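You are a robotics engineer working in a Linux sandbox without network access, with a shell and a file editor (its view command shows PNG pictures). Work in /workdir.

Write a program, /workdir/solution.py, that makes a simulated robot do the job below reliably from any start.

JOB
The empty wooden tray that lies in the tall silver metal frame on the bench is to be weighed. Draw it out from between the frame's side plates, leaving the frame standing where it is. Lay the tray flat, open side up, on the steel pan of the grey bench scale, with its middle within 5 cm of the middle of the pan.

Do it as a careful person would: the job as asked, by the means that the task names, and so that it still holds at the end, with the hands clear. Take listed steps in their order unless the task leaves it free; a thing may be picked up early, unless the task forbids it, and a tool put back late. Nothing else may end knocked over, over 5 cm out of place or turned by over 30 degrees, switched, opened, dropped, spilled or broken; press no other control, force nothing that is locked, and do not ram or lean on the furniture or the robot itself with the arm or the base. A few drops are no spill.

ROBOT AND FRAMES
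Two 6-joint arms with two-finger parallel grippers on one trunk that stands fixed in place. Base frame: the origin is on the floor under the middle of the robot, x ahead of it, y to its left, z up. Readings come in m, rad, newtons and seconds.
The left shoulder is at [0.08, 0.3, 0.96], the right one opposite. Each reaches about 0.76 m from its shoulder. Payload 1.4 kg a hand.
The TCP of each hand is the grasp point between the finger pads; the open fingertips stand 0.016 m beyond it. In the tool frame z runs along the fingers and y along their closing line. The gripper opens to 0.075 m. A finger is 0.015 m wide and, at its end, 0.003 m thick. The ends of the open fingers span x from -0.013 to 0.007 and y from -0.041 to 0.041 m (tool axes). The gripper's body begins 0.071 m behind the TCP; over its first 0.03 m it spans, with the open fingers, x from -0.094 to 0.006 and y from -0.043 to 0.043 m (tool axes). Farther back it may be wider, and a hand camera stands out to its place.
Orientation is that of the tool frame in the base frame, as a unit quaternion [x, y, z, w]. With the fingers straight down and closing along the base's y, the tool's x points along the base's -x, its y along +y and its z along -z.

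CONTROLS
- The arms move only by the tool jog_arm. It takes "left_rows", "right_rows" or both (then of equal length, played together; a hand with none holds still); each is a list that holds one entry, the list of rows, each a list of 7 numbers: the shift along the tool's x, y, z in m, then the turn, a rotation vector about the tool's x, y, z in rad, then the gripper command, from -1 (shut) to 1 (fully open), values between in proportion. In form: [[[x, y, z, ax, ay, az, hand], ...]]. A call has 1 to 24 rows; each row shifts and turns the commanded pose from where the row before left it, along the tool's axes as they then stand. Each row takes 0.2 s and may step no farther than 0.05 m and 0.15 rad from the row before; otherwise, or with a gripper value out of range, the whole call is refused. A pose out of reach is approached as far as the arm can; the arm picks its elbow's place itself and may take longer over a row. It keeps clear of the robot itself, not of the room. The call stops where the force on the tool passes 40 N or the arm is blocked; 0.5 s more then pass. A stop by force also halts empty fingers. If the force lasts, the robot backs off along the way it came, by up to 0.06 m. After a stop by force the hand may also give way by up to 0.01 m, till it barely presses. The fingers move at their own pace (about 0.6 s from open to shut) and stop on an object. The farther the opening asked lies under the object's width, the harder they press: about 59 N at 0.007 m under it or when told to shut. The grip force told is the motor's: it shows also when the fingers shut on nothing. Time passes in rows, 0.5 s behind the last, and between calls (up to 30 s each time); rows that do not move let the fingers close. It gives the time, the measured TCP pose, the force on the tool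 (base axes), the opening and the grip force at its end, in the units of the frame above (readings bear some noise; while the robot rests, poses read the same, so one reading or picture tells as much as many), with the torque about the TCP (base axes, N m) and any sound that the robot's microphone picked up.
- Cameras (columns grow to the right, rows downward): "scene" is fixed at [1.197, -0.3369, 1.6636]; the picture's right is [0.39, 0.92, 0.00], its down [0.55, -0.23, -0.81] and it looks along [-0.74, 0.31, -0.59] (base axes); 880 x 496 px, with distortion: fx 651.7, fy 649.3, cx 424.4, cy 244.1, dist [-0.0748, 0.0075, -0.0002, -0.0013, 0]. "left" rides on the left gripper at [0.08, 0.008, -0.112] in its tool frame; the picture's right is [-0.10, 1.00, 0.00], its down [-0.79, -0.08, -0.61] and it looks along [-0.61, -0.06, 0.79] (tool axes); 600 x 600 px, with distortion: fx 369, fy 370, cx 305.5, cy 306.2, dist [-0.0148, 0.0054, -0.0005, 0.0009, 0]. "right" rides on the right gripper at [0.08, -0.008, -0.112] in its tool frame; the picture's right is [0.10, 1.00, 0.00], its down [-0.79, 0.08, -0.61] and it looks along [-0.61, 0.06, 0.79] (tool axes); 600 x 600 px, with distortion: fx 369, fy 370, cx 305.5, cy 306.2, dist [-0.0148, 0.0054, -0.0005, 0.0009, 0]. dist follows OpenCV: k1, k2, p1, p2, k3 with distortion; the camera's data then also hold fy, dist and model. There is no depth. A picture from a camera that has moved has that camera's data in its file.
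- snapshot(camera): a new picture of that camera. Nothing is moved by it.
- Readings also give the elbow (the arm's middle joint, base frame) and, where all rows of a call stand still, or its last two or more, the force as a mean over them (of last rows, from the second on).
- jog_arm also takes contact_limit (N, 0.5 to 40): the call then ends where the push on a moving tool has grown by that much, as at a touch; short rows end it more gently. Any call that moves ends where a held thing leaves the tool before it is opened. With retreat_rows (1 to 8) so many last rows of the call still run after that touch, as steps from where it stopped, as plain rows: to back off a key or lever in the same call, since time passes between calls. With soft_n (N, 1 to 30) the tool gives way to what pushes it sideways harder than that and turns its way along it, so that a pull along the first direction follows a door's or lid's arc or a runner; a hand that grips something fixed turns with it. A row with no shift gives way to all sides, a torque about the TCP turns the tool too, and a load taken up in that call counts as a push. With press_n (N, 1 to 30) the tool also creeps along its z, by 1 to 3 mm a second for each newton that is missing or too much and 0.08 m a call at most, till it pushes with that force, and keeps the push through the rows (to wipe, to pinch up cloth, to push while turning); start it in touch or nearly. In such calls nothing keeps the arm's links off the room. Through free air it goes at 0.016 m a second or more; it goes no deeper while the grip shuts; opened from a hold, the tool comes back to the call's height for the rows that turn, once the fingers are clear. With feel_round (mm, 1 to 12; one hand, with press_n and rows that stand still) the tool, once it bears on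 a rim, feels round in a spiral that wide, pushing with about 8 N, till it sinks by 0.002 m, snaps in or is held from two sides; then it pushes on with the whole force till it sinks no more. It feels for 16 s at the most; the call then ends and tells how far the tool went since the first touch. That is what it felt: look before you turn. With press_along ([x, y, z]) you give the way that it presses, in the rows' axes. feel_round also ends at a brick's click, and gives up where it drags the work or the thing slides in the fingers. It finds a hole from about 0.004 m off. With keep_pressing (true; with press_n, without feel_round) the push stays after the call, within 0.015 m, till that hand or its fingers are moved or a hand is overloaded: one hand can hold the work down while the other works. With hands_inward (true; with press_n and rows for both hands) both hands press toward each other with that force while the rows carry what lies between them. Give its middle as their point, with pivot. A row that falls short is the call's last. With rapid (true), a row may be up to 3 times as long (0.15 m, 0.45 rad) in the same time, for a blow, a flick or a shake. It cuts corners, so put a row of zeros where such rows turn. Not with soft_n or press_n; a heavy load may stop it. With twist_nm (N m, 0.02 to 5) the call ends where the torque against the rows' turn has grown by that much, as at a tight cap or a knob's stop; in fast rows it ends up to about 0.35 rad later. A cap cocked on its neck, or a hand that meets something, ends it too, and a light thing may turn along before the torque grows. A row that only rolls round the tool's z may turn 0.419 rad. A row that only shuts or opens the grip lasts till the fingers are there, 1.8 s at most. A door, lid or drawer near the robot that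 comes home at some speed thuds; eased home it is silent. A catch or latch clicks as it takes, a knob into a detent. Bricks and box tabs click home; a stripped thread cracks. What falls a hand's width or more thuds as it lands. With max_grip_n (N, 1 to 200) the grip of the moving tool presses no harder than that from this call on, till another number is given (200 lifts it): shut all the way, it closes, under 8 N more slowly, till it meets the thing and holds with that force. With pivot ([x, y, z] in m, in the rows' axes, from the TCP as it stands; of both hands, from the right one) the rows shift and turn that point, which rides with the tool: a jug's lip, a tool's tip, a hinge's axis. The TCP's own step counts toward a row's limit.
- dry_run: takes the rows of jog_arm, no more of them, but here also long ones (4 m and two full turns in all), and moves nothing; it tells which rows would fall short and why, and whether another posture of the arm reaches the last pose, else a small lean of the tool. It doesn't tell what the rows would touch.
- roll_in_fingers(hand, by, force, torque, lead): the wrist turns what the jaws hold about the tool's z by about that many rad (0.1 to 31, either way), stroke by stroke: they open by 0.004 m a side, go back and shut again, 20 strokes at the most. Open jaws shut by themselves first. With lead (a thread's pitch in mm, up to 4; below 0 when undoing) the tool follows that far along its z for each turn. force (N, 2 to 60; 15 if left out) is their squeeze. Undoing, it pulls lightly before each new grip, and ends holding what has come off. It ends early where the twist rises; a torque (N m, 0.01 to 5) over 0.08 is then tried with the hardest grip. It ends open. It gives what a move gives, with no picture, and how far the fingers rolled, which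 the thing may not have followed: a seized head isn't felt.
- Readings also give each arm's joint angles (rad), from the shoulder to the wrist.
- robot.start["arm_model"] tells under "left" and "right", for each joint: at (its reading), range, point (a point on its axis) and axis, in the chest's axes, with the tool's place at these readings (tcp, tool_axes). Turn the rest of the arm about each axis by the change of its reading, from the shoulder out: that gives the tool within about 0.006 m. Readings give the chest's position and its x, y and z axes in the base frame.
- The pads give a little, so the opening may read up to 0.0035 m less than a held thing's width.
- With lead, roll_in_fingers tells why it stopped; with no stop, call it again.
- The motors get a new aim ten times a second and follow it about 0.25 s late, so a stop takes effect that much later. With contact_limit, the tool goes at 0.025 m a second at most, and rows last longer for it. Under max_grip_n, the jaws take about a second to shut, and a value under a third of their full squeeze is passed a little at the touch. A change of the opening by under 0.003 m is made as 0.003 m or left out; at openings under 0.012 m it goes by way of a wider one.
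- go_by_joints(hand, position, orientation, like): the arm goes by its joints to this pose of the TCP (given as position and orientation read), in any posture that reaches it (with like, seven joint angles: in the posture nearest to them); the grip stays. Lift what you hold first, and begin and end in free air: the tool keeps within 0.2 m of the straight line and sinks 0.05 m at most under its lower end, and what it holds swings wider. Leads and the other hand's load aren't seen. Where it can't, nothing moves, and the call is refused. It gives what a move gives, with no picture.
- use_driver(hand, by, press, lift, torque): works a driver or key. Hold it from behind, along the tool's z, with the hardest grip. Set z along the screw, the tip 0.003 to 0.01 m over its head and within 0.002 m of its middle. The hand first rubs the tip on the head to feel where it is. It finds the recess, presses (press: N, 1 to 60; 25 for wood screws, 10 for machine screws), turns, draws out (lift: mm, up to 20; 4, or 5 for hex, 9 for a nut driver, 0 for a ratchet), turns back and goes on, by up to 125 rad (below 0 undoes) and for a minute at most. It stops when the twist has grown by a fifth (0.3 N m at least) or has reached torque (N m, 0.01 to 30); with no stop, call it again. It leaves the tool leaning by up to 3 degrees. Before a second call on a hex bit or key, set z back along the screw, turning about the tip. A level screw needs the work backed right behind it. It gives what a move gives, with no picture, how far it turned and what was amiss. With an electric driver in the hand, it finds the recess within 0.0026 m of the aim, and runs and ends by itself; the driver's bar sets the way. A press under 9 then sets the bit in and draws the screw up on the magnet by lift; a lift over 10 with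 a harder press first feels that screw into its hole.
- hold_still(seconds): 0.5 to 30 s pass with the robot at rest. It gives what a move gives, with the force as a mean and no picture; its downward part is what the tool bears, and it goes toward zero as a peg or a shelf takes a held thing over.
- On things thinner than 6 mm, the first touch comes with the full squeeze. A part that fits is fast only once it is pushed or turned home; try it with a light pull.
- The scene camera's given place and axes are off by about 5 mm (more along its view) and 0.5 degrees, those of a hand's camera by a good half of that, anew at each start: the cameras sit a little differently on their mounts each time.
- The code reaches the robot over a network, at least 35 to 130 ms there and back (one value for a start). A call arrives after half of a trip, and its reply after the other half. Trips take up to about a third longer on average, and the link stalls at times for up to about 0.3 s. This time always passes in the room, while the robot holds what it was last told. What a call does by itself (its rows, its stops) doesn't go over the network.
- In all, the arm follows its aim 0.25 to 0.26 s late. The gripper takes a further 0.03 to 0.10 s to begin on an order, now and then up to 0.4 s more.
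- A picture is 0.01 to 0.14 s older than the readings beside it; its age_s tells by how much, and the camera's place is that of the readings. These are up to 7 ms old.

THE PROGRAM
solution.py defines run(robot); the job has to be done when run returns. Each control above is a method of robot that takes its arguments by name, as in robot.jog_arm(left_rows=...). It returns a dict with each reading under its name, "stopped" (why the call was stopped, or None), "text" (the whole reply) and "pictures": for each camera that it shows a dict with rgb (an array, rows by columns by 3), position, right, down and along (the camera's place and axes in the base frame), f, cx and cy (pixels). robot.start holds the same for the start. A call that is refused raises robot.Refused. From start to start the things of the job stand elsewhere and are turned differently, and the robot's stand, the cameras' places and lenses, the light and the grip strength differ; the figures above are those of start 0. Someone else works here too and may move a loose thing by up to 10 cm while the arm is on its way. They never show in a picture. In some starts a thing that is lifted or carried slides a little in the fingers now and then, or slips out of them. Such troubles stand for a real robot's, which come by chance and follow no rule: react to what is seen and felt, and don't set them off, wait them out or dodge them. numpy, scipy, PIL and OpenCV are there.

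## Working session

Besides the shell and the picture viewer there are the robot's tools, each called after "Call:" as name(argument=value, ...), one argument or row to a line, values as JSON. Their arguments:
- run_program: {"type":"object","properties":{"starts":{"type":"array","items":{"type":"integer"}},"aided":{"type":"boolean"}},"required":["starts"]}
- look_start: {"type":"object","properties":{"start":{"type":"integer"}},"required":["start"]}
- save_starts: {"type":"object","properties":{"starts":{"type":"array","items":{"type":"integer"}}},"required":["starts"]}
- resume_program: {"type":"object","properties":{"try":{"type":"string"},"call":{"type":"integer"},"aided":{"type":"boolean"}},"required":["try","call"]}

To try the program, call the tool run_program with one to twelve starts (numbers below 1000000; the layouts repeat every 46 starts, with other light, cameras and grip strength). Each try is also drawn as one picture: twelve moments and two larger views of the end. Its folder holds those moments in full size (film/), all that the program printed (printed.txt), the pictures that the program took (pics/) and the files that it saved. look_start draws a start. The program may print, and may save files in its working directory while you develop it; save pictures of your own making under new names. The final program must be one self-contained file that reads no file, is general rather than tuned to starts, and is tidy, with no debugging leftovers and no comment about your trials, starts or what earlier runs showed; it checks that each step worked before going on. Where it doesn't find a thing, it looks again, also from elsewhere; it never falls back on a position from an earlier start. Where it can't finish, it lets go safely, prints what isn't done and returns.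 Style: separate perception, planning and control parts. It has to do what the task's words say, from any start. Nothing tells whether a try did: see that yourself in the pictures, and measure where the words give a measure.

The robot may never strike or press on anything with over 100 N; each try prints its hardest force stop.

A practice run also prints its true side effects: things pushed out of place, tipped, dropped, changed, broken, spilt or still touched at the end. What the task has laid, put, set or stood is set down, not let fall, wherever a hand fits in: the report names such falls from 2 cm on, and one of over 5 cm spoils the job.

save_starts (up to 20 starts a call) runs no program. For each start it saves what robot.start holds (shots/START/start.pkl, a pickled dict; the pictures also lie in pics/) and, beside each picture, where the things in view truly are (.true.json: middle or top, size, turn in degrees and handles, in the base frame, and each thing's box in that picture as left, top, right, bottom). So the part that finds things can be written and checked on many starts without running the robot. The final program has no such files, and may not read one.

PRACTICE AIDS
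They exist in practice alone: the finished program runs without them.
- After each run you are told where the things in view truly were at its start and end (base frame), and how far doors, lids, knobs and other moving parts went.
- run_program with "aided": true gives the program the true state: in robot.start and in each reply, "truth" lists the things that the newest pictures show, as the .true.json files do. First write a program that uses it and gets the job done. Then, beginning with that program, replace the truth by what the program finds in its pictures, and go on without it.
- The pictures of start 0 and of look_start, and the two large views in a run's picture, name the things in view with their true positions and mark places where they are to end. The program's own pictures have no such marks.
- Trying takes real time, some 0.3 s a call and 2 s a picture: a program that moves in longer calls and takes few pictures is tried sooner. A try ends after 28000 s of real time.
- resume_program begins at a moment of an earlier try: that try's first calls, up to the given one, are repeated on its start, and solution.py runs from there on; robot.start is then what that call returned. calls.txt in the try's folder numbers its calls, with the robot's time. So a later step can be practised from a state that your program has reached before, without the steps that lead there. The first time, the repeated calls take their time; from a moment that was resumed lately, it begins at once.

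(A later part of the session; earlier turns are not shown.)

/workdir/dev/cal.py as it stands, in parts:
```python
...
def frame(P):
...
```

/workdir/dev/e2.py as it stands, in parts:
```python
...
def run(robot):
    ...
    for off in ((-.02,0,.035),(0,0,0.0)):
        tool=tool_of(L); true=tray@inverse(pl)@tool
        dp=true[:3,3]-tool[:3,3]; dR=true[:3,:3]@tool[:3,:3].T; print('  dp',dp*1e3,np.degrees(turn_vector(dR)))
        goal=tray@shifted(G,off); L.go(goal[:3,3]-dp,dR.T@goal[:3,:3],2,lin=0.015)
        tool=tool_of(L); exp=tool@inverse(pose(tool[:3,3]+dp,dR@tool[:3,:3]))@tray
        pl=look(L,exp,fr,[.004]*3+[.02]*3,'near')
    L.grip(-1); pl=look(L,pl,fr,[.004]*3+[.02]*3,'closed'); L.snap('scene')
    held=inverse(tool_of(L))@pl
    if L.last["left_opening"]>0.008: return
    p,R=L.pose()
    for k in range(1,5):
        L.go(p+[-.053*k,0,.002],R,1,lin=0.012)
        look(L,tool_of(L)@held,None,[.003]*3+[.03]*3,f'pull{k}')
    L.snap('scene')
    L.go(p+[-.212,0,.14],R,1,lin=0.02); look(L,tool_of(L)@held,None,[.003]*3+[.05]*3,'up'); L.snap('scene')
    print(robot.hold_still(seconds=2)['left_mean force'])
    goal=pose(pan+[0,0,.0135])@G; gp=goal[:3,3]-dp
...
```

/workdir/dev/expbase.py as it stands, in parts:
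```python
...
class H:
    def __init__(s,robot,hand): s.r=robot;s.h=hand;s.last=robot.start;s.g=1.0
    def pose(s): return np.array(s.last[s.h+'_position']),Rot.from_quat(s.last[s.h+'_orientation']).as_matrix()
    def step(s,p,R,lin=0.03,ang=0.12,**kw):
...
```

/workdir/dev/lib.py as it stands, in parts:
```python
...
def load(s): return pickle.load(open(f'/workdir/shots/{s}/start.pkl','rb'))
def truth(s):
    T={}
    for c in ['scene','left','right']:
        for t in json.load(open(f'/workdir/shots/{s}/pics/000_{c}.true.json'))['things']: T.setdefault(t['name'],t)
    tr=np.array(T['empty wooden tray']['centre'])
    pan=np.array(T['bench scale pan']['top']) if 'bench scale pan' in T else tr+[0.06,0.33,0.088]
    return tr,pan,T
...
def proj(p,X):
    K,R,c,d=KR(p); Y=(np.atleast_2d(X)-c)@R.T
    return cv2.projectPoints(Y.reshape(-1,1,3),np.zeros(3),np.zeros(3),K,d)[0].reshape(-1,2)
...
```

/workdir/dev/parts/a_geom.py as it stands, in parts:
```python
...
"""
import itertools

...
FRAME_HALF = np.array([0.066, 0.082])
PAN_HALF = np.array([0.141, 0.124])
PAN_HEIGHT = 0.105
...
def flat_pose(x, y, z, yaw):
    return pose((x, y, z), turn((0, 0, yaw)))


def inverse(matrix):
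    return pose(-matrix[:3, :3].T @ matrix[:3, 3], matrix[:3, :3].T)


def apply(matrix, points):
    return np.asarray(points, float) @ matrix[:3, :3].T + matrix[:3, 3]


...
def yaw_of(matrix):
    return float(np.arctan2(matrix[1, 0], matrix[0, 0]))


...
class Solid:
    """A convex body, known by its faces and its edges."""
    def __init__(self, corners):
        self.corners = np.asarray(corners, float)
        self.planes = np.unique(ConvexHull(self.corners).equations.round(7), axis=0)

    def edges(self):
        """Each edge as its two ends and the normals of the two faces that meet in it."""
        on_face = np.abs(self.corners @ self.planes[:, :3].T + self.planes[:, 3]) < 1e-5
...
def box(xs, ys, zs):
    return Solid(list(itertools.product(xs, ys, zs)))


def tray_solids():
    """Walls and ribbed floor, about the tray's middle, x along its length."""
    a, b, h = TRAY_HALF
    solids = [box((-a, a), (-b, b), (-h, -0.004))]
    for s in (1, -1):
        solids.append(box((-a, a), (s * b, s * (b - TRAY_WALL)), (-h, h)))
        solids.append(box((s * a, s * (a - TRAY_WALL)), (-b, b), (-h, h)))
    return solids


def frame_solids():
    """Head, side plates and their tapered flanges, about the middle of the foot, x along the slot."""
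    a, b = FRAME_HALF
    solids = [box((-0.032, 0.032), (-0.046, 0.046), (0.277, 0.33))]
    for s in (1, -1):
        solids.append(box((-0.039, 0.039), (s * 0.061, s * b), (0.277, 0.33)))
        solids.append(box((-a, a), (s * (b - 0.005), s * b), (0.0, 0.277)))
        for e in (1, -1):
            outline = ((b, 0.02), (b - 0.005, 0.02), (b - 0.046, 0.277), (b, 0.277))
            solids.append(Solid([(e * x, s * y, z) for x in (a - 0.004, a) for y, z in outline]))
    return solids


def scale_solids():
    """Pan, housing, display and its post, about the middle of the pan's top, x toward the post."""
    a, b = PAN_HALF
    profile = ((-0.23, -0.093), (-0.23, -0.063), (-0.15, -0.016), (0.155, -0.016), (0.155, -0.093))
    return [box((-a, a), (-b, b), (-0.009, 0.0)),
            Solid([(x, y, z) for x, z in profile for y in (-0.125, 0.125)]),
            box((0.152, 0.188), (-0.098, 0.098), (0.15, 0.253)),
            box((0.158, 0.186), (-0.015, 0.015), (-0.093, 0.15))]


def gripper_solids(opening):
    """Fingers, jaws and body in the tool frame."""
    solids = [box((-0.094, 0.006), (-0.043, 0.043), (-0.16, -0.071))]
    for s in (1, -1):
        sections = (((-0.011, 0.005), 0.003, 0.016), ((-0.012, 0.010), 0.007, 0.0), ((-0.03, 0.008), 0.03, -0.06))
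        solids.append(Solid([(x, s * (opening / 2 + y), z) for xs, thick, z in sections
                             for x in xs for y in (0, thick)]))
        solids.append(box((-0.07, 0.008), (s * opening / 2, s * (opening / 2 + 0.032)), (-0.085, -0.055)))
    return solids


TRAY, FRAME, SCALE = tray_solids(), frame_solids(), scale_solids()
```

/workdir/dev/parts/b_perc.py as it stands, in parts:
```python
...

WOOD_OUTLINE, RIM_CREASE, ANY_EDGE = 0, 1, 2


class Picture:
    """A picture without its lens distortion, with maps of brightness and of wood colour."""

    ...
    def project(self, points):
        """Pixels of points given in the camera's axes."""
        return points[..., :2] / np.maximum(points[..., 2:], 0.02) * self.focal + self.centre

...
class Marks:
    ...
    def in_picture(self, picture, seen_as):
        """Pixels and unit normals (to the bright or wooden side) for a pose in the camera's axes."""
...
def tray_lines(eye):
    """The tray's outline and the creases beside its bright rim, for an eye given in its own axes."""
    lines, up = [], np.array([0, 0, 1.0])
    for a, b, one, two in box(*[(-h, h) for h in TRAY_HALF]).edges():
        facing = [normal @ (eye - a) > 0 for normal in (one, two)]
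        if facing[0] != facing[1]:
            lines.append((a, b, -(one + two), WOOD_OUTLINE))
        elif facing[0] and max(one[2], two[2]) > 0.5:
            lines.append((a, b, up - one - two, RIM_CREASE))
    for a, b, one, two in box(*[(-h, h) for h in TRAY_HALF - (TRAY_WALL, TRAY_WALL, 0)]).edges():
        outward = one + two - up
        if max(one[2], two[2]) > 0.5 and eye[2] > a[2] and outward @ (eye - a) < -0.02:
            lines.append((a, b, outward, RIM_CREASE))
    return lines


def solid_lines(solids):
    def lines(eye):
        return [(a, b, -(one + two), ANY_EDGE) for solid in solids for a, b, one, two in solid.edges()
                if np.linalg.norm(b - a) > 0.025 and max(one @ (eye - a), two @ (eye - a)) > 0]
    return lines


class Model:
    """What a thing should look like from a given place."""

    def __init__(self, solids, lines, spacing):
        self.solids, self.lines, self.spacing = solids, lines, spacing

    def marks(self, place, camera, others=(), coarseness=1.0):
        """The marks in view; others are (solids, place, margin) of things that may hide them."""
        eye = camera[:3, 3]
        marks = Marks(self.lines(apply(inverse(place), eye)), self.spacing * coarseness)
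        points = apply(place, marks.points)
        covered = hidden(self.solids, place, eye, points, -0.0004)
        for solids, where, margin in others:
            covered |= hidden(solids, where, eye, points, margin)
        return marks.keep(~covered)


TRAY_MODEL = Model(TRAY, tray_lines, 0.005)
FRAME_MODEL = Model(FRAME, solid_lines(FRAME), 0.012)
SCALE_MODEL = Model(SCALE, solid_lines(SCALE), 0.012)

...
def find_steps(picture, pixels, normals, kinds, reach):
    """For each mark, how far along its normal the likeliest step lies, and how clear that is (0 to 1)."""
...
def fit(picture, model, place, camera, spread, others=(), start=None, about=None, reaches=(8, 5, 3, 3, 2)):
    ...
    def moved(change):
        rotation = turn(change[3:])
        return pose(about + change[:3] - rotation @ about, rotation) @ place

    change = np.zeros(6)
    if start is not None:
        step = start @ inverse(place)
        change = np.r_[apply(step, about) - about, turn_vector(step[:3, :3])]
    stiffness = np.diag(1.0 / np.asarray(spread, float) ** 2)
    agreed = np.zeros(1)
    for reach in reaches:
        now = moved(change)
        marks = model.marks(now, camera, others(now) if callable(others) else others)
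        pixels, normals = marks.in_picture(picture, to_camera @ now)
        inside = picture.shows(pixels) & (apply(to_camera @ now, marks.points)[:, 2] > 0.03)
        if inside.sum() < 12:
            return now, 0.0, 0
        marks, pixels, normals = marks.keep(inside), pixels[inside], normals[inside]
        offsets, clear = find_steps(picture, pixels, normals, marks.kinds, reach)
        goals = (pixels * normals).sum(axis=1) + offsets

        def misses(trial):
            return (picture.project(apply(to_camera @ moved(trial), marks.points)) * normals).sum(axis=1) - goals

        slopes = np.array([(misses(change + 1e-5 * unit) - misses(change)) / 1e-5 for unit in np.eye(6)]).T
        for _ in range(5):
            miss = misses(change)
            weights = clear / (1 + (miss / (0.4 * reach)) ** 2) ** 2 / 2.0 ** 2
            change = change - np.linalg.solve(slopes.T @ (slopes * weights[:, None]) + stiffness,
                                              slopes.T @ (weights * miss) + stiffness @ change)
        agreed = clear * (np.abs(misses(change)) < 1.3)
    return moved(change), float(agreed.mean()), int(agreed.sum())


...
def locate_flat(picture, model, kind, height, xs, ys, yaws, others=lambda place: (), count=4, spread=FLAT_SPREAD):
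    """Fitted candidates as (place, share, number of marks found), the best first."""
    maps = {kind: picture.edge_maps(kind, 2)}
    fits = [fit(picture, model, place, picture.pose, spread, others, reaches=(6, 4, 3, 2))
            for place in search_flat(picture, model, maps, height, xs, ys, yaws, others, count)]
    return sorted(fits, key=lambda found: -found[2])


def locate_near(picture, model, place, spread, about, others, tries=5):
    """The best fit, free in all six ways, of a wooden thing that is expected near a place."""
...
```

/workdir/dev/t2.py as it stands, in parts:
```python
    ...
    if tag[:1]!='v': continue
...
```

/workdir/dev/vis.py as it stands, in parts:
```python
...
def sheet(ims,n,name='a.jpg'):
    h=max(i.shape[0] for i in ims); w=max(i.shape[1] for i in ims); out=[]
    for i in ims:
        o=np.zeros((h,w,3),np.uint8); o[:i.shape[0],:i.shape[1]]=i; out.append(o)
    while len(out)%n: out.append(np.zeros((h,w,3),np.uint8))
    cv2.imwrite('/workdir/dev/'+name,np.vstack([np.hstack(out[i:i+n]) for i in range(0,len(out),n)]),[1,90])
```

```bash
cd /workdir/dev; python3 - <<'E'
s=open('parts/a_geom.py').read()
a=s.index('def frame_solids'); 
s=s[:a]+'''def frame_solids():
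    """Head, side plates and their tapered flanges, about the middle of the foot, x along the slot."""
    a, b = FRAME_HALF
    solids = [box((-0.032, 0.032), (-0.046, 0.046), (0.277, FRAME_HEIGHT))]
    for s in (1, -1):
        solids.append(box((-0.04, 0.04), (s * 0.061, s * b), (0.275, FRAME_HEIGHT)))
        solids.append(box((-a, a), (s * (b - 0.005), s * b), (0.0, 0.273)))
        for e in (1, -1):
            outline = ((b, 0.03), (b - 0.005, 0.03), (b - 0.046, 0.273), (b, 0.273))
            solids.append(Solid([(e * x, s * y, z) for x in (a - 0.004, a) for y, z in outline]))
    return solids


def scale_solids():
    """Pan, housing, display and its round post, about the middle of the pan's top, x toward the post."""
    a, b = PAN_HALF
    profile = ((-0.231, -0.09), (-0.231, -0.066), (-0.147, -0.016), (0.15, -0.016), (0.15, -0.09))
    return [box((-a, a), (-b, b), (-0.009, 0.0)),
            Solid([(x, y, z) for x, z in profile for y in (-0.12, 0.12)]),
            box((0.156, 0.186), (-0.088, 0.088), (0.159, 0.251)),
            column((0.172, 0.0), 0.014, (-0.09, 0.159))]


def gripper_solids(opening):
    """Body and flared fingers in the tool frame."""
    solids = [box((-0.094, 0.006), (-0.043, 0.043), (-0.16, -0.071))]
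    for s in (1, -1):
        sections = (((-0.008, 0.007), 0.003, 0.016), ((-0.019, 0.008), 0.006, 0.0), ((-0.052, 0.011), 0.022, -0.05))
        solids.append(Solid([(x, s * (opening / 2 + y), z) for xs, thick, z in sections
                             for x in xs for y in (0, thick)]))
        solids.append(box((-0.088, 0.011), (s * opening / 2, s * (opening / 2 + 0.023)), (-0.072, -0.052)))
    return solids


TRAY, FRAME, SCALE = tray_solids(), frame_solids(), scale_solids()
SCALE_SCREEN = box((0.153, 0.156), (-0.076, 0.076), (0.172, 0.242))
FRAME_BLOCK = box(*[(-h, h) for h in FRAME_HALF], (0.0, FRAME_HEIGHT))
'''
s=s.replace('''def tray_solids''','''def column(middle, radius, zs):
    return Solid([(middle[0] + radius * np.cos(angle), middle[1] + radius * np.sin(angle), z)
                  for angle in np.arange(12) * np.pi / 6 for z in zs])


def tray_solids''')
s=s.replace("PAN_HALF = np.array([0.141, 0.124])","FRAME_HEIGHT = 0.33\nPAN_HALF = np.array([0.143, 0.123])")
s=s.replace('''        self.planes = np.unique(ConvexHull(self.corners).equations.round(7), axis=0)

    def edges(self):''','''        self.planes = np.unique(ConvexHull(self.corners).equations.round(7), axis=0)
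        self.edges = list(self._edges())

    def _edges(self):''')
open('parts/a_geom.py','w').write(s)
s=open('parts/b_perc.py').read().replace('.edges()','.edges')
old=s[s.index('def solid_lines'):s.index('class Model')]
s=s.replace(old,'''def solid_lines(solids, eye, outline_only=False):
    """The longer edges of solids that are turned toward the eye."""
    return [(a, b, -(one + two), ANY_EDGE) for solid in solids for a, b, one, two in solid.edges
            for facing in [int(one @ (eye - a) > 0) + int(two @ (eye - a) > 0)]
            if np.linalg.norm(b - a) > 0.025 and (facing == 1 or facing == 2 and not outline_only)]


def scale_lines(eye):
    return solid_lines(SCALE[:3], eye) + solid_lines([SCALE[3], SCALE_SCREEN], eye, outline_only=True)


''')
s=s.replace("Model(FRAME, solid_lines(FRAME), 0.012)","Model(FRAME, lambda eye: solid_lines(FRAME, eye), 0.012)").replace("solid_lines(SCALE), 0.012","scale_lines, 0.012")
# fit returns a Found with evidence
s=s.replace('''            return now, 0.0, 0
''','''            return Found(now, 0.0, 0.0)
''')
s=s.replace('''        agreed = clear * (np.abs(misses(change)) < 1.3)
    return moved(change), float(agreed.mean()), int(agreed.sum())
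''','''    pixels, normals = marks.in_picture(picture, to_camera @ moved(change))
    agreed = []
    for aside in (0, -11, -7, 7, 11):
        offsets, clear = find_steps(picture, pixels + aside * normals, normals, marks.kinds, 2)
        agreed.append(clear * (np.abs(offsets) < 1.3))
    return Found(moved(change), float(agreed[0].mean()), float((agreed[0] - np.mean(agreed[1:], axis=0)).sum()))
''').replace("    agreed = np.zeros(1)\n","")
s=s.replace("WOOD_OUTLINE, RIM_CREASE, ANY_EDGE = 0, 1, 2\n",'''WOOD_OUTLINE, RIM_CREASE, ANY_EDGE = 0, 1, 2

# A fitted place, the share of its marks that lie on an edge, and how many more do so than by chance.
Found = collections.namedtuple("Found", "place share evidence")
''')
open('parts/b_perc.py','w').write(s)
s=open('parts/a_geom.py').read().replace("import itertools","import collections\nimport itertools"); open('parts/a_geom.py','w').write(s)
E
cat > t1.py <<'E'
from vis import *
ims=[]
for s in range(34):
    tr,pan,_=L.truth(s); pic=Picture(L.load(s)['pictures']['scene'])
    t0=time.time()
    xs=np.arange(0.3,0.96,0.01); ys=np.arange(-0.6,0.7,0.01); yaws=np.radians(np.arange(-40,41,5.))
    F=locate_flat(pic,FRAME_MODEL,ANY_EDGE,0.88,xs,ys,yaws)
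    fr=F[0][0]
    S=locate_flat(pic,SCALE_MODEL,ANY_EDGE,0.985,xs,ys,yaws,lambda p:[([FRAME_BLOCK],fr,0.002)],count=8,spread=(.03,.03,.004,.008,.02,.15))
    T=locate_flat(pic,TRAY_MODEL,WOOD_OUTLINE,0.8975,fr[0,3]+np.arange(-.1,.101,.01),fr[1,3]+np.arange(-.02,.021,.01),yaw_of(fr)+np.array([-.05,0,.05]),lambda p:[(FRAME,fr,0.002)])
    f=lambda X,t:'%s %.1f sh %.2f n %d (2nd %d)'%(((X[0][0][:3,3]-t)*1e3).round().astype(int),np.degrees(yaw_of(X[0][0])),X[0][1],X[0][2],max([x[2] for x in X if np.linalg.norm(x[0][:3,3]-X[0][0][:3,3])>0.03]+[0]))
    print(s,'S',f(S,pan),'| F',f(F,np.r_[tr[:2],.88]),'| T',f(T,tr),'%.1fs'%(time.time()-t0))
E
python3 t1.py
```

```text
0 S [-6  4  0] 0.2 sh 0.72 n 196 (2nd 49) | F [-6  8 -2] 0.1 sh 0.65 n 183 (2nd 0) | T [-6  8  0] -0.2 sh 0.65 n 115 (2nd 51) 4.1s
1 S [-10 -12  -3] 0.3 sh 0.61 n 131 (2nd 45) | F [-7 -4 -4] 0.6 sh 0.67 n 166 (2nd 49) | T [-4 -3  0] 0.7 sh 0.54 n 84 (2nd 0) 4.3s
2 S [-4  4  4] 0.4 sh 0.53 n 82 (2nd 35) | F [3 6 0] -0.3 sh 0.76 n 199 (2nd 77) | T [4 6 0] -0.2 sh 0.69 n 123 (2nd 57) 4.4s
3 S [-2  0 -2] 0.6 sh 0.65 n 160 (2nd 27) | F [ 3 -2 -1] 3.7 sh 0.64 n 155 (2nd 131) | T [2 2 0] 0.6 sh 0.65 n 88 (2nd 59) 4.4s
4 S [ 3 -9 -3] 0.5 sh 0.60 n 115 (2nd 66) | F [ 7 -9  1] -0.1 sh 0.67 n 149 (2nd 78) | T [ 7 -5 -2] 0.0 sh 0.93 n 166 (2nd 0) 4.2s
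5 S [5 7 1] -0.9 sh 0.73 n 209 (2nd 96) | F [-4 11  2] -0.5 sh 0.78 n 223 (2nd 72) | T [-2 11  1] -0.8 sh 0.78 n 147 (2nd 75) 4.3s
6 S [ -6 -11   3] 0.1 sh 0.73 n 180 (2nd 50) | F [-7 -8  1] 0.2 sh 0.64 n 182 (2nd 73) | T [-8 -5  0] -0.0 sh 0.84 n 115 (2nd 39) 4.4s
7 S [-17   1   1] 0.1 sh 0.69 n 189 (2nd 90) | F [-14  -2   2] 0.6 sh 0.78 n 248 (2nd 88) | T [-16  -3   1] 0.9 sh 0.71 n 121 (2nd 73) 4.2s
8 S [12 -3  3] 0.8 sh 0.51 n 92 (2nd 74) | F [ 0 -1  4] -0.0 sh 0.68 n 193 (2nd 89) | T [-2  1  2] -0.2 sh 0.76 n 126 (2nd 67) 4.2s
9 S [ -2 -16  -3] -0.2 sh 0.57 n 139 (2nd 59) | F [ -1 -19  -3] 0.4 sh 0.81 n 232 (2nd 54) | T [  1 -19  -2] 0.5 sh 0.78 n 148 (2nd 91) 4.4s
10 S [-6  6  5] 0.3 sh 0.78 n 196 (2nd 89) | F [-2  3  2] -0.5 sh 0.60 n 127 (2nd 86) | T [-4  6  3] 0.3 sh 0.93 n 166 (2nd 0) 4.6s
11 S [ -7 -12  -1] -0.2 sh 0.82 n 219 (2nd 118) | F [ -2 -11   0] -1.7 sh 0.65 n 140 (2nd 52) | T [-5 -8 -1] 0.3 sh 0.75 n 122 (2nd 0) 4.6s
12 S [-8  1 -3] 0.2 sh 0.63 n 167 (2nd 44) | F [-3 -9  4] 0.2 sh 0.76 n 214 (2nd 0) | T [-4 -8  2] -0.2 sh 0.64 n 106 (2nd 64) 4.5s
13 S [6 7 0] -0.5 sh 0.53 n 138 (2nd 57) | F [9 2 4] 0.4 sh 0.69 n 211 (2nd 133) | T [9 2 0] -0.5 sh 0.76 n 137 (2nd 78) 4.4s
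14 S [3 6 2] -0.3 sh 0.74 n 187 (2nd 83) | F [ 9 -2  2] -5.4 sh 0.46 n 81 (2nd 50) | T [ 2  5 -1] -0.0 sh 0.88 n 141 (2nd 0) 4.5s
15 S [ 0 -3  6] 0.5 sh 0.72 n 192 (2nd 28) | F [ 0 -1  5] 0.0 sh 0.78 n 193 (2nd 90) | T [-2 -2  0] 0.4 sh 0.78 n 146 (2nd 78) 4.7s
16 S [3 3 4] 0.2 sh 0.73 n 194 (2nd 91) | F [0 6 0] -0.2 sh 0.74 n 200 (2nd 45) | T [2 6 0] -0.3 sh 0.71 n 126 (2nd 57) 4.3s
17 S [-7 -3 -6] 0.4 sh 0.63 n 172 (2nd 42) | F [-5 -2 -2] -0.3 sh 0.66 n 215 (2nd 134) | T [-6 -1 -2] 0.1 sh 0.71 n 136 (2nd 99) 4.4s
18 S [ 2  1 -3] 0.5 sh 0.63 n 125 (2nd 40) | F [ 1  2 -1] 0.2 sh 0.75 n 229 (2nd 0) | T [ 3  2 -1] 0.3 sh 0.71 n 123 (2nd 52) 4.6s
19 S [-14   9   3] -0.5 sh 0.60 n 148 (2nd 30) | F [-8 -2  6] 0.1 sh 0.71 n 219 (2nd 61) | T [-14   0   1] 0.2 sh 0.75 n 139 (2nd 74) 4.7s
20 S [-12   4  -5] 0.1 sh 0.64 n 155 (2nd 56) | F [-13   6  -1] 0.1 sh 0.70 n 170 (2nd 90) | T [-13   8   0] 0.2 sh 0.66 n 109 (2nd 94) 4.7s
21 S [ 0 -9 -4] 0.2 sh 0.67 n 181 (2nd 62) | F [-5 -5 -5] -0.1 sh 0.77 n 277 (2nd 0) | T [-1 -5 -2] -0.1 sh 0.76 n 143 (2nd 84) 4.6s
22 S [-17   6   3] 0.3 sh 0.73 n 190 (2nd 98) | F [-16   7   0] 0.3 sh 0.66 n 140 (2nd 72) | T [-19  10   0] -0.0 sh 0.85 n 128 (2nd 81) 4.4s
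23 S [  3 -12  -2] -0.2 sh 0.68 n 189 (2nd 63) | F [  3 -14   0] 0.2 sh 0.77 n 209 (2nd 103) | T [  5 -15   0] 0.4 sh 0.74 n 136 (2nd 84) 4.3s
24 S [21  5 -4] 0.5 sh 0.66 n 170 (2nd 40) | F [-2 -8  4] -0.2 sh 0.74 n 206 (2nd 77) | T [ 5 -5  1] 0.7 sh 0.71 n 113 (2nd 97) 4.4s
25 S [ 2 -2  9] 0.2 sh 0.78 n 226 (2nd 58) | F [ 0 -1  7] 0.2 sh 0.65 n 180 (2nd 78) | T [-6  0  1] 0.1 sh 0.73 n 128 (2nd 68) 4.4s
26 S [-5 -7  2] 0.9 sh 0.67 n 176 (2nd 45) | F [-5 -9  1] 0.5 sh 0.70 n 173 (2nd 29) | T [-4 -7  1] 0.1 sh 0.84 n 173 (2nd 82) 4.4s
27 S [ 4 -9 -3] 0.5 sh 0.76 n 195 (2nd 96) | F [ 4 -4 -5] 0.5 sh 0.70 n 214 (2nd 95) | T [ 6 -6  0] 0.4 sh 0.59 n 98 (2nd 37) 4.4s
28 S [-2 -4 -3] 0.2 sh 0.50 n 128 (2nd 91) | F [ 0 -6  1] -0.1 sh 0.70 n 179 (2nd 0) | T [ 0 -9 -1] -0.5 sh 0.95 n 165 (2nd 40) 4.3s
29 S [-7 -2  2] 0.3 sh 0.75 n 209 (2nd 47) | F [-8  0  0] 0.4 sh 0.73 n 196 (2nd 76) | T [-8  1  1] 0.1 sh 0.74 n 124 (2nd 38) 4.3s
30 S [ 1 -4  1] 0.7 sh 0.64 n 159 (2nd 53) | F [ 0 -1  2] 0.3 sh 0.72 n 247 (2nd 95) | T [ 1 -1  0] 0.2 sh 0.66 n 116 (2nd 80) 4.4s
31 S [ 5 -2  0] 0.5 sh 0.64 n 193 (2nd 113) | F [ 7 -5  0] 0.5 sh 0.66 n 147 (2nd 65) | T [ 6 -9 -3] -0.1 sh 0.85 n 148 (2nd 0) 4.3s
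32 S [-1  4  2] -0.6 sh 0.62 n 126 (2nd 28) | F [-5  2  2] -0.1 sh 0.72 n 211 (2nd 55) | T [-6  0  1] -0.7 sh 0.68 n 117 (2nd 56) 4.4s
33 S [ 4 -4  6] -0.0 sh 0.58 n 125 (2nd 67) | F [ 10 -12  -2] -2.8 sh 0.57 n 142 (2nd 24) | T [ 6 -8  1] -0.3 sh 0.76 n 142 (2nd 77) 4.6s
```

```bash
cd /workdir/dev; cat > t4.py <<'E'
from vis import *
import pickle
log=pickle.load(open('../runs/006_start18/log.pkl','rb'))
tray=flat_pose(.546,-.03,.8975,0); ims=[]
for tag,c,r,last in log[:2]:
    pic=Picture(r['pictures'][c]); tool=pose(last['left_position'],Rotation.from_quat(last['left_orientation']).as_matrix())
    oth=lambda p:[(FRAME,p@pose((0,0,-.0175)),0.002),(gripper_solids(last['left_opening']),tool,0.002)]
    pl,sh,n=locate_near(pic,TRAY_MODEL,tray,[.01]*3+[.05]*3,tool[:3,3],oth)
    X,Z=np.meshgrid(np.arange(-.13,.0,.0001),np.arange(.016,-.016,-.0001))
    P=np.stack([X,np.full_like(X,-.068),Z],-1)
    px=pic.project(apply(inverse(pic.pose)@pl,P)).astype(np.float32)
    im=cv2.remap((pic.rgb[:,:,::-1]*1.8).clip(0,255).astype(np.uint8),px[...,0],px[...,1],cv2.INTER_CUBIC)
    for x in range(-13,0): cv2.line(im,(int((x*.01+.13)*1e4),0),(int((x*.01+.13)*1e4),15),(0,255,0)); cv2.putText(im,str(x*10),(int((x*.01+.13)*1e4),28),0,.4,(0,255,0))
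    for z in(0,-5,-10): cv2.line(im,(0,160-z*10),(1300,160-z*10),(0,255,0))
    ims.append(im)
p=L.load(33)['pictures']['scene']; print(L.proj(p,[[0.16,0.47,1.147]]),L.load(33)['pictures']['left']['position'],np.linalg.norm(p['position']-L.load(33)['pictures']['left']['position']))
im=cv2.resize((255*(p['rgb'][400:496,240:400,::-1]/255.)**.5).astype(np.uint8),None,fx=5,fy=5,interpolation=cv2.INTER_CUBIC); ims.append(im)
sheet(ims,1)
E
python3 t4.py
```

```text
[[197.871  461.5708]] [0.1566 0.47   1.1455] 0.7341640892879466
```

View /workdir/dev/a.jpg

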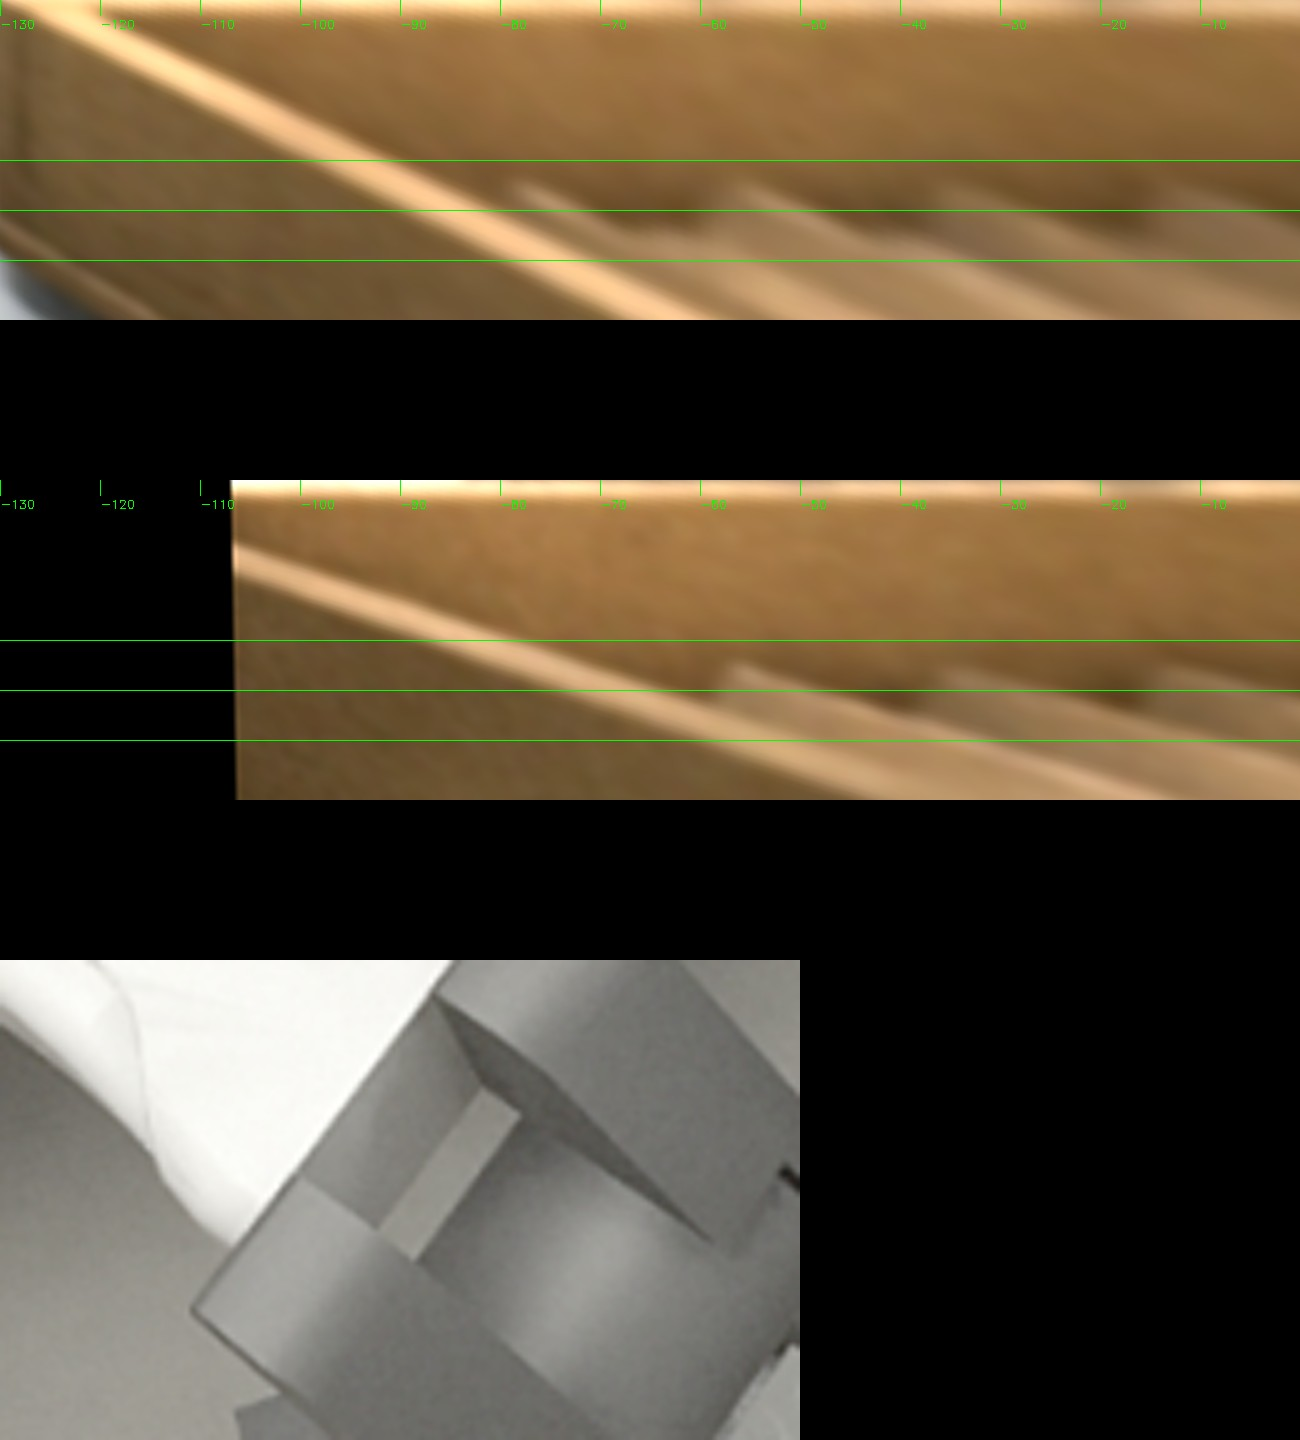

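```bash
cd /workdir; ls; ls dev dev/parts; cat dev/parts/a_geom.py
```

```text
dev
pics
runs
shots
solution.py
start0
dev:
a.jpg
b.jpg
cal.py
cf.txt
cs.txt
e1.py
e2.py
expbase.py
lib.py
mont.py
parts
reach.py
sh2.py
sheet.py
sheet0.jpg
sheet12.jpg
sheet18.jpg
sheet24.jpg
sheet30.jpg
sheet6.jpg
t1.py
t2.py
t3.py
t4.py
tab.py
vis.py

dev/parts:
a_geom.py
b_perc.py
"""Draw the empty tray out of the metal frame and lay it on the pan of the bench scale.

Parts: geometry (poses and the shapes of the things), perception (model edges fitted to the
pictures), planning (arm kinematics, clearances, choice of grasp), control (one class for each
hand) and the job, which puts them together and checks each step.
"""
import collections
import itertools

import cv2
import numpy as np
from scipy.spatial import ConvexHull
from scipy.spatial.transform import Rotation

# ======================================================================================
# Geometry
# ======================================================================================

BENCH_TOP = 0.88
TRAY_HALF = np.array([0.125, 0.073, 0.0135])
TRAY_WALL = 0.005
LEDGE_HEIGHT = 0.004           # the frame's ledges hold the tray this far over the bench
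FRAME_HALF = np.array([0.066, 0.082])
FRAME_HEIGHT = 0.33
PAN_HALF = np.array([0.143, 0.123])
PAN_HEIGHT = 0.105
FINGERS_DOWN = np.diag([-1.0, 1.0, -1.0])


def turn(vector):
    """Rotation matrix of a rotation vector."""
    return cv2.Rodrigues(np.asarray(vector, float))[0]


def turn_vector(matrix):
    return Rotation.from_matrix(matrix).as_rotvec()


def pose(position=(0, 0, 0), rotation=None):
    matrix = np.eye(4)
    matrix[:3, 3] = position
    if rotation is not None:
        matrix[:3, :3] = rotation
    return matrix


def flat_pose(x, y, z, yaw):
    return pose((x, y, z), turn((0, 0, yaw)))


def inverse(matrix):
    return pose(-matrix[:3, :3].T @ matrix[:3, 3], matrix[:3, :3].T)


def apply(matrix, points):
    return np.asarray(points, float) @ matrix[:3, :3].T + matrix[:3, 3]


def shifted(matrix, shift):
    return pose(matrix[:3, 3] + shift, matrix[:3, :3])


def yaw_of(matrix):
    return float(np.arctan2(matrix[1, 0], matrix[0, 0]))


def tilt_of(matrix):
    return float(np.arccos(np.clip(matrix[2, 2], -1, 1)))


def gap_between(first, second):
    """Distance and angle between two poses."""
    return (float(np.linalg.norm(second[:3, 3] - first[:3, 3])),
            float(np.linalg.norm(turn_vector(second[:3, :3] @ first[:3, :3].T))))


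def blend(first, second, part):
    """The pose that lies this part of the straight way from one pose to another."""
    swing = turn_vector(second[:3, :3] @ first[:3, :3].T)
    return pose(first[:3, 3] + part * (second[:3, 3] - first[:3, 3]), turn(part * swing) @ first[:3, :3])


class Solid:
    """A convex body, known by its faces and its edges."""

    def __init__(self, corners):
        self.corners = np.asarray(corners, float)
        self.planes = np.unique(ConvexHull(self.corners).equations.round(7), axis=0)
        self.edges = list(self._edges())

    def _edges(self):
        """Each edge as its two ends and the normals of the two faces that meet in it."""
        on_face = np.abs(self.corners @ self.planes[:, :3].T + self.planes[:, 3]) < 1e-5
        for i, j in itertools.combinations(range(len(self.corners)), 2):
            faces = np.flatnonzero(on_face[i] & on_face[j])
            if len(faces) == 2:
                yield self.corners[i], self.corners[j], self.planes[faces[0], :3], self.planes[faces[1], :3]

    def distance(self, points):
        """How far points lie outside (a lower bound near the edges); below 0 inside."""
        return (points @ self.planes[:, :3].T + self.planes[:, 3]).max(axis=-1)

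    def hides(self, eye, points, grown):
        """Which points lie behind this body, grown by a margin, as seen from the eye."""
        at_eye = self.planes[:, :3] @ eye + self.planes[:, 3] - grown
        rate = (points - eye) @ self.planes[:, :3].T
        crossing = -at_eye / np.where(np.abs(rate) < 1e-12, 1e-12, rate)
        enters = np.where(rate <= -1e-12, crossing, 0.0).max(axis=1)
        leaves = np.where(rate > -1e-12, crossing, 1.0).min(axis=1)
        return np.maximum(enters, 0.0) < np.minimum(leaves, 1.0)


def box(xs, ys, zs):
    return Solid(list(itertools.product(xs, ys, zs)))


def column(middle, radius, zs):
    return Solid([(middle[0] + radius * np.cos(angle), middle[1] + radius * np.sin(angle), z)
                  for angle in np.arange(12) * np.pi / 6 for z in zs])


def tray_solids():
    """Walls and ribbed floor, about the tray's middle, x along its length."""
    a, b, h = TRAY_HALF
    solids = [box((-a, a), (-b, b), (-h, -0.004))]
    for s in (1, -1):
        solids.append(box((-a, a), (s * b, s * (b - TRAY_WALL)), (-h, h)))
        solids.append(box((s * a, s * (a - TRAY_WALL)), (-b, b), (-h, h)))
    return solids


def frame_solids():
    """Head, side plates and their tapered flanges, about the middle of the foot, x along the slot."""
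    a, b = FRAME_HALF
    solids = [box((-0.032, 0.032), (-0.046, 0.046), (0.277, FRAME_HEIGHT))]
    for s in (1, -1):
        solids.append(box((-0.04, 0.04), (s * 0.061, s * b), (0.275, FRAME_HEIGHT)))
        solids.append(box((-a, a), (s * (b - 0.005), s * b), (0.0, 0.273)))
        for e in (1, -1):
            outline = ((b, 0.03), (b - 0.005, 0.03), (b - 0.046, 0.273), (b, 0.273))
            solids.append(Solid([(e * x, s * y, z) for x in (a - 0.004, a) for y, z in outline]))
    return solids


def scale_solids():
    """Pan, housing, display and its round post, about the middle of the pan's top, x toward the post."""
    a, b = PAN_HALF
    profile = ((-0.231, -0.09), (-0.231, -0.066), (-0.147, -0.016), (0.15, -0.016), (0.15, -0.09))
    return [box((-a, a), (-b, b), (-0.009, 0.0)),
            Solid([(x, y, z) for x, z in profile for y in (-0.12, 0.12)]),
            box((0.156, 0.186), (-0.088, 0.088), (0.159, 0.251)),
            column((0.172, 0.0), 0.014, (-0.09, 0.159))]


def gripper_solids(opening):
    """Body and flared fingers in the tool frame."""
    solids = [box((-0.094, 0.006), (-0.043, 0.043), (-0.16, -0.071))]
    for s in (1, -1):
        sections = (((-0.008, 0.007), 0.003, 0.016), ((-0.019, 0.008), 0.006, 0.0), ((-0.052, 0.011), 0.022, -0.05))
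        solids.append(Solid([(x, s * (opening / 2 + y), z) for xs, thick, z in sections
                             for x in xs for y in (0, thick)]))
        solids.append(box((-0.088, 0.011), (s * opening / 2, s * (opening / 2 + 0.023)), (-0.072, -0.052)))
    return solids


TRAY, FRAME, SCALE = tray_solids(), frame_solids(), scale_solids()
SCALE_SCREEN = box((0.153, 0.156), (-0.076, 0.076), (0.172, 0.242))
FRAME_BLOCK = box(*[(-h, h) for h in FRAME_HALF], (0.0, FRAME_HEIGHT))
```

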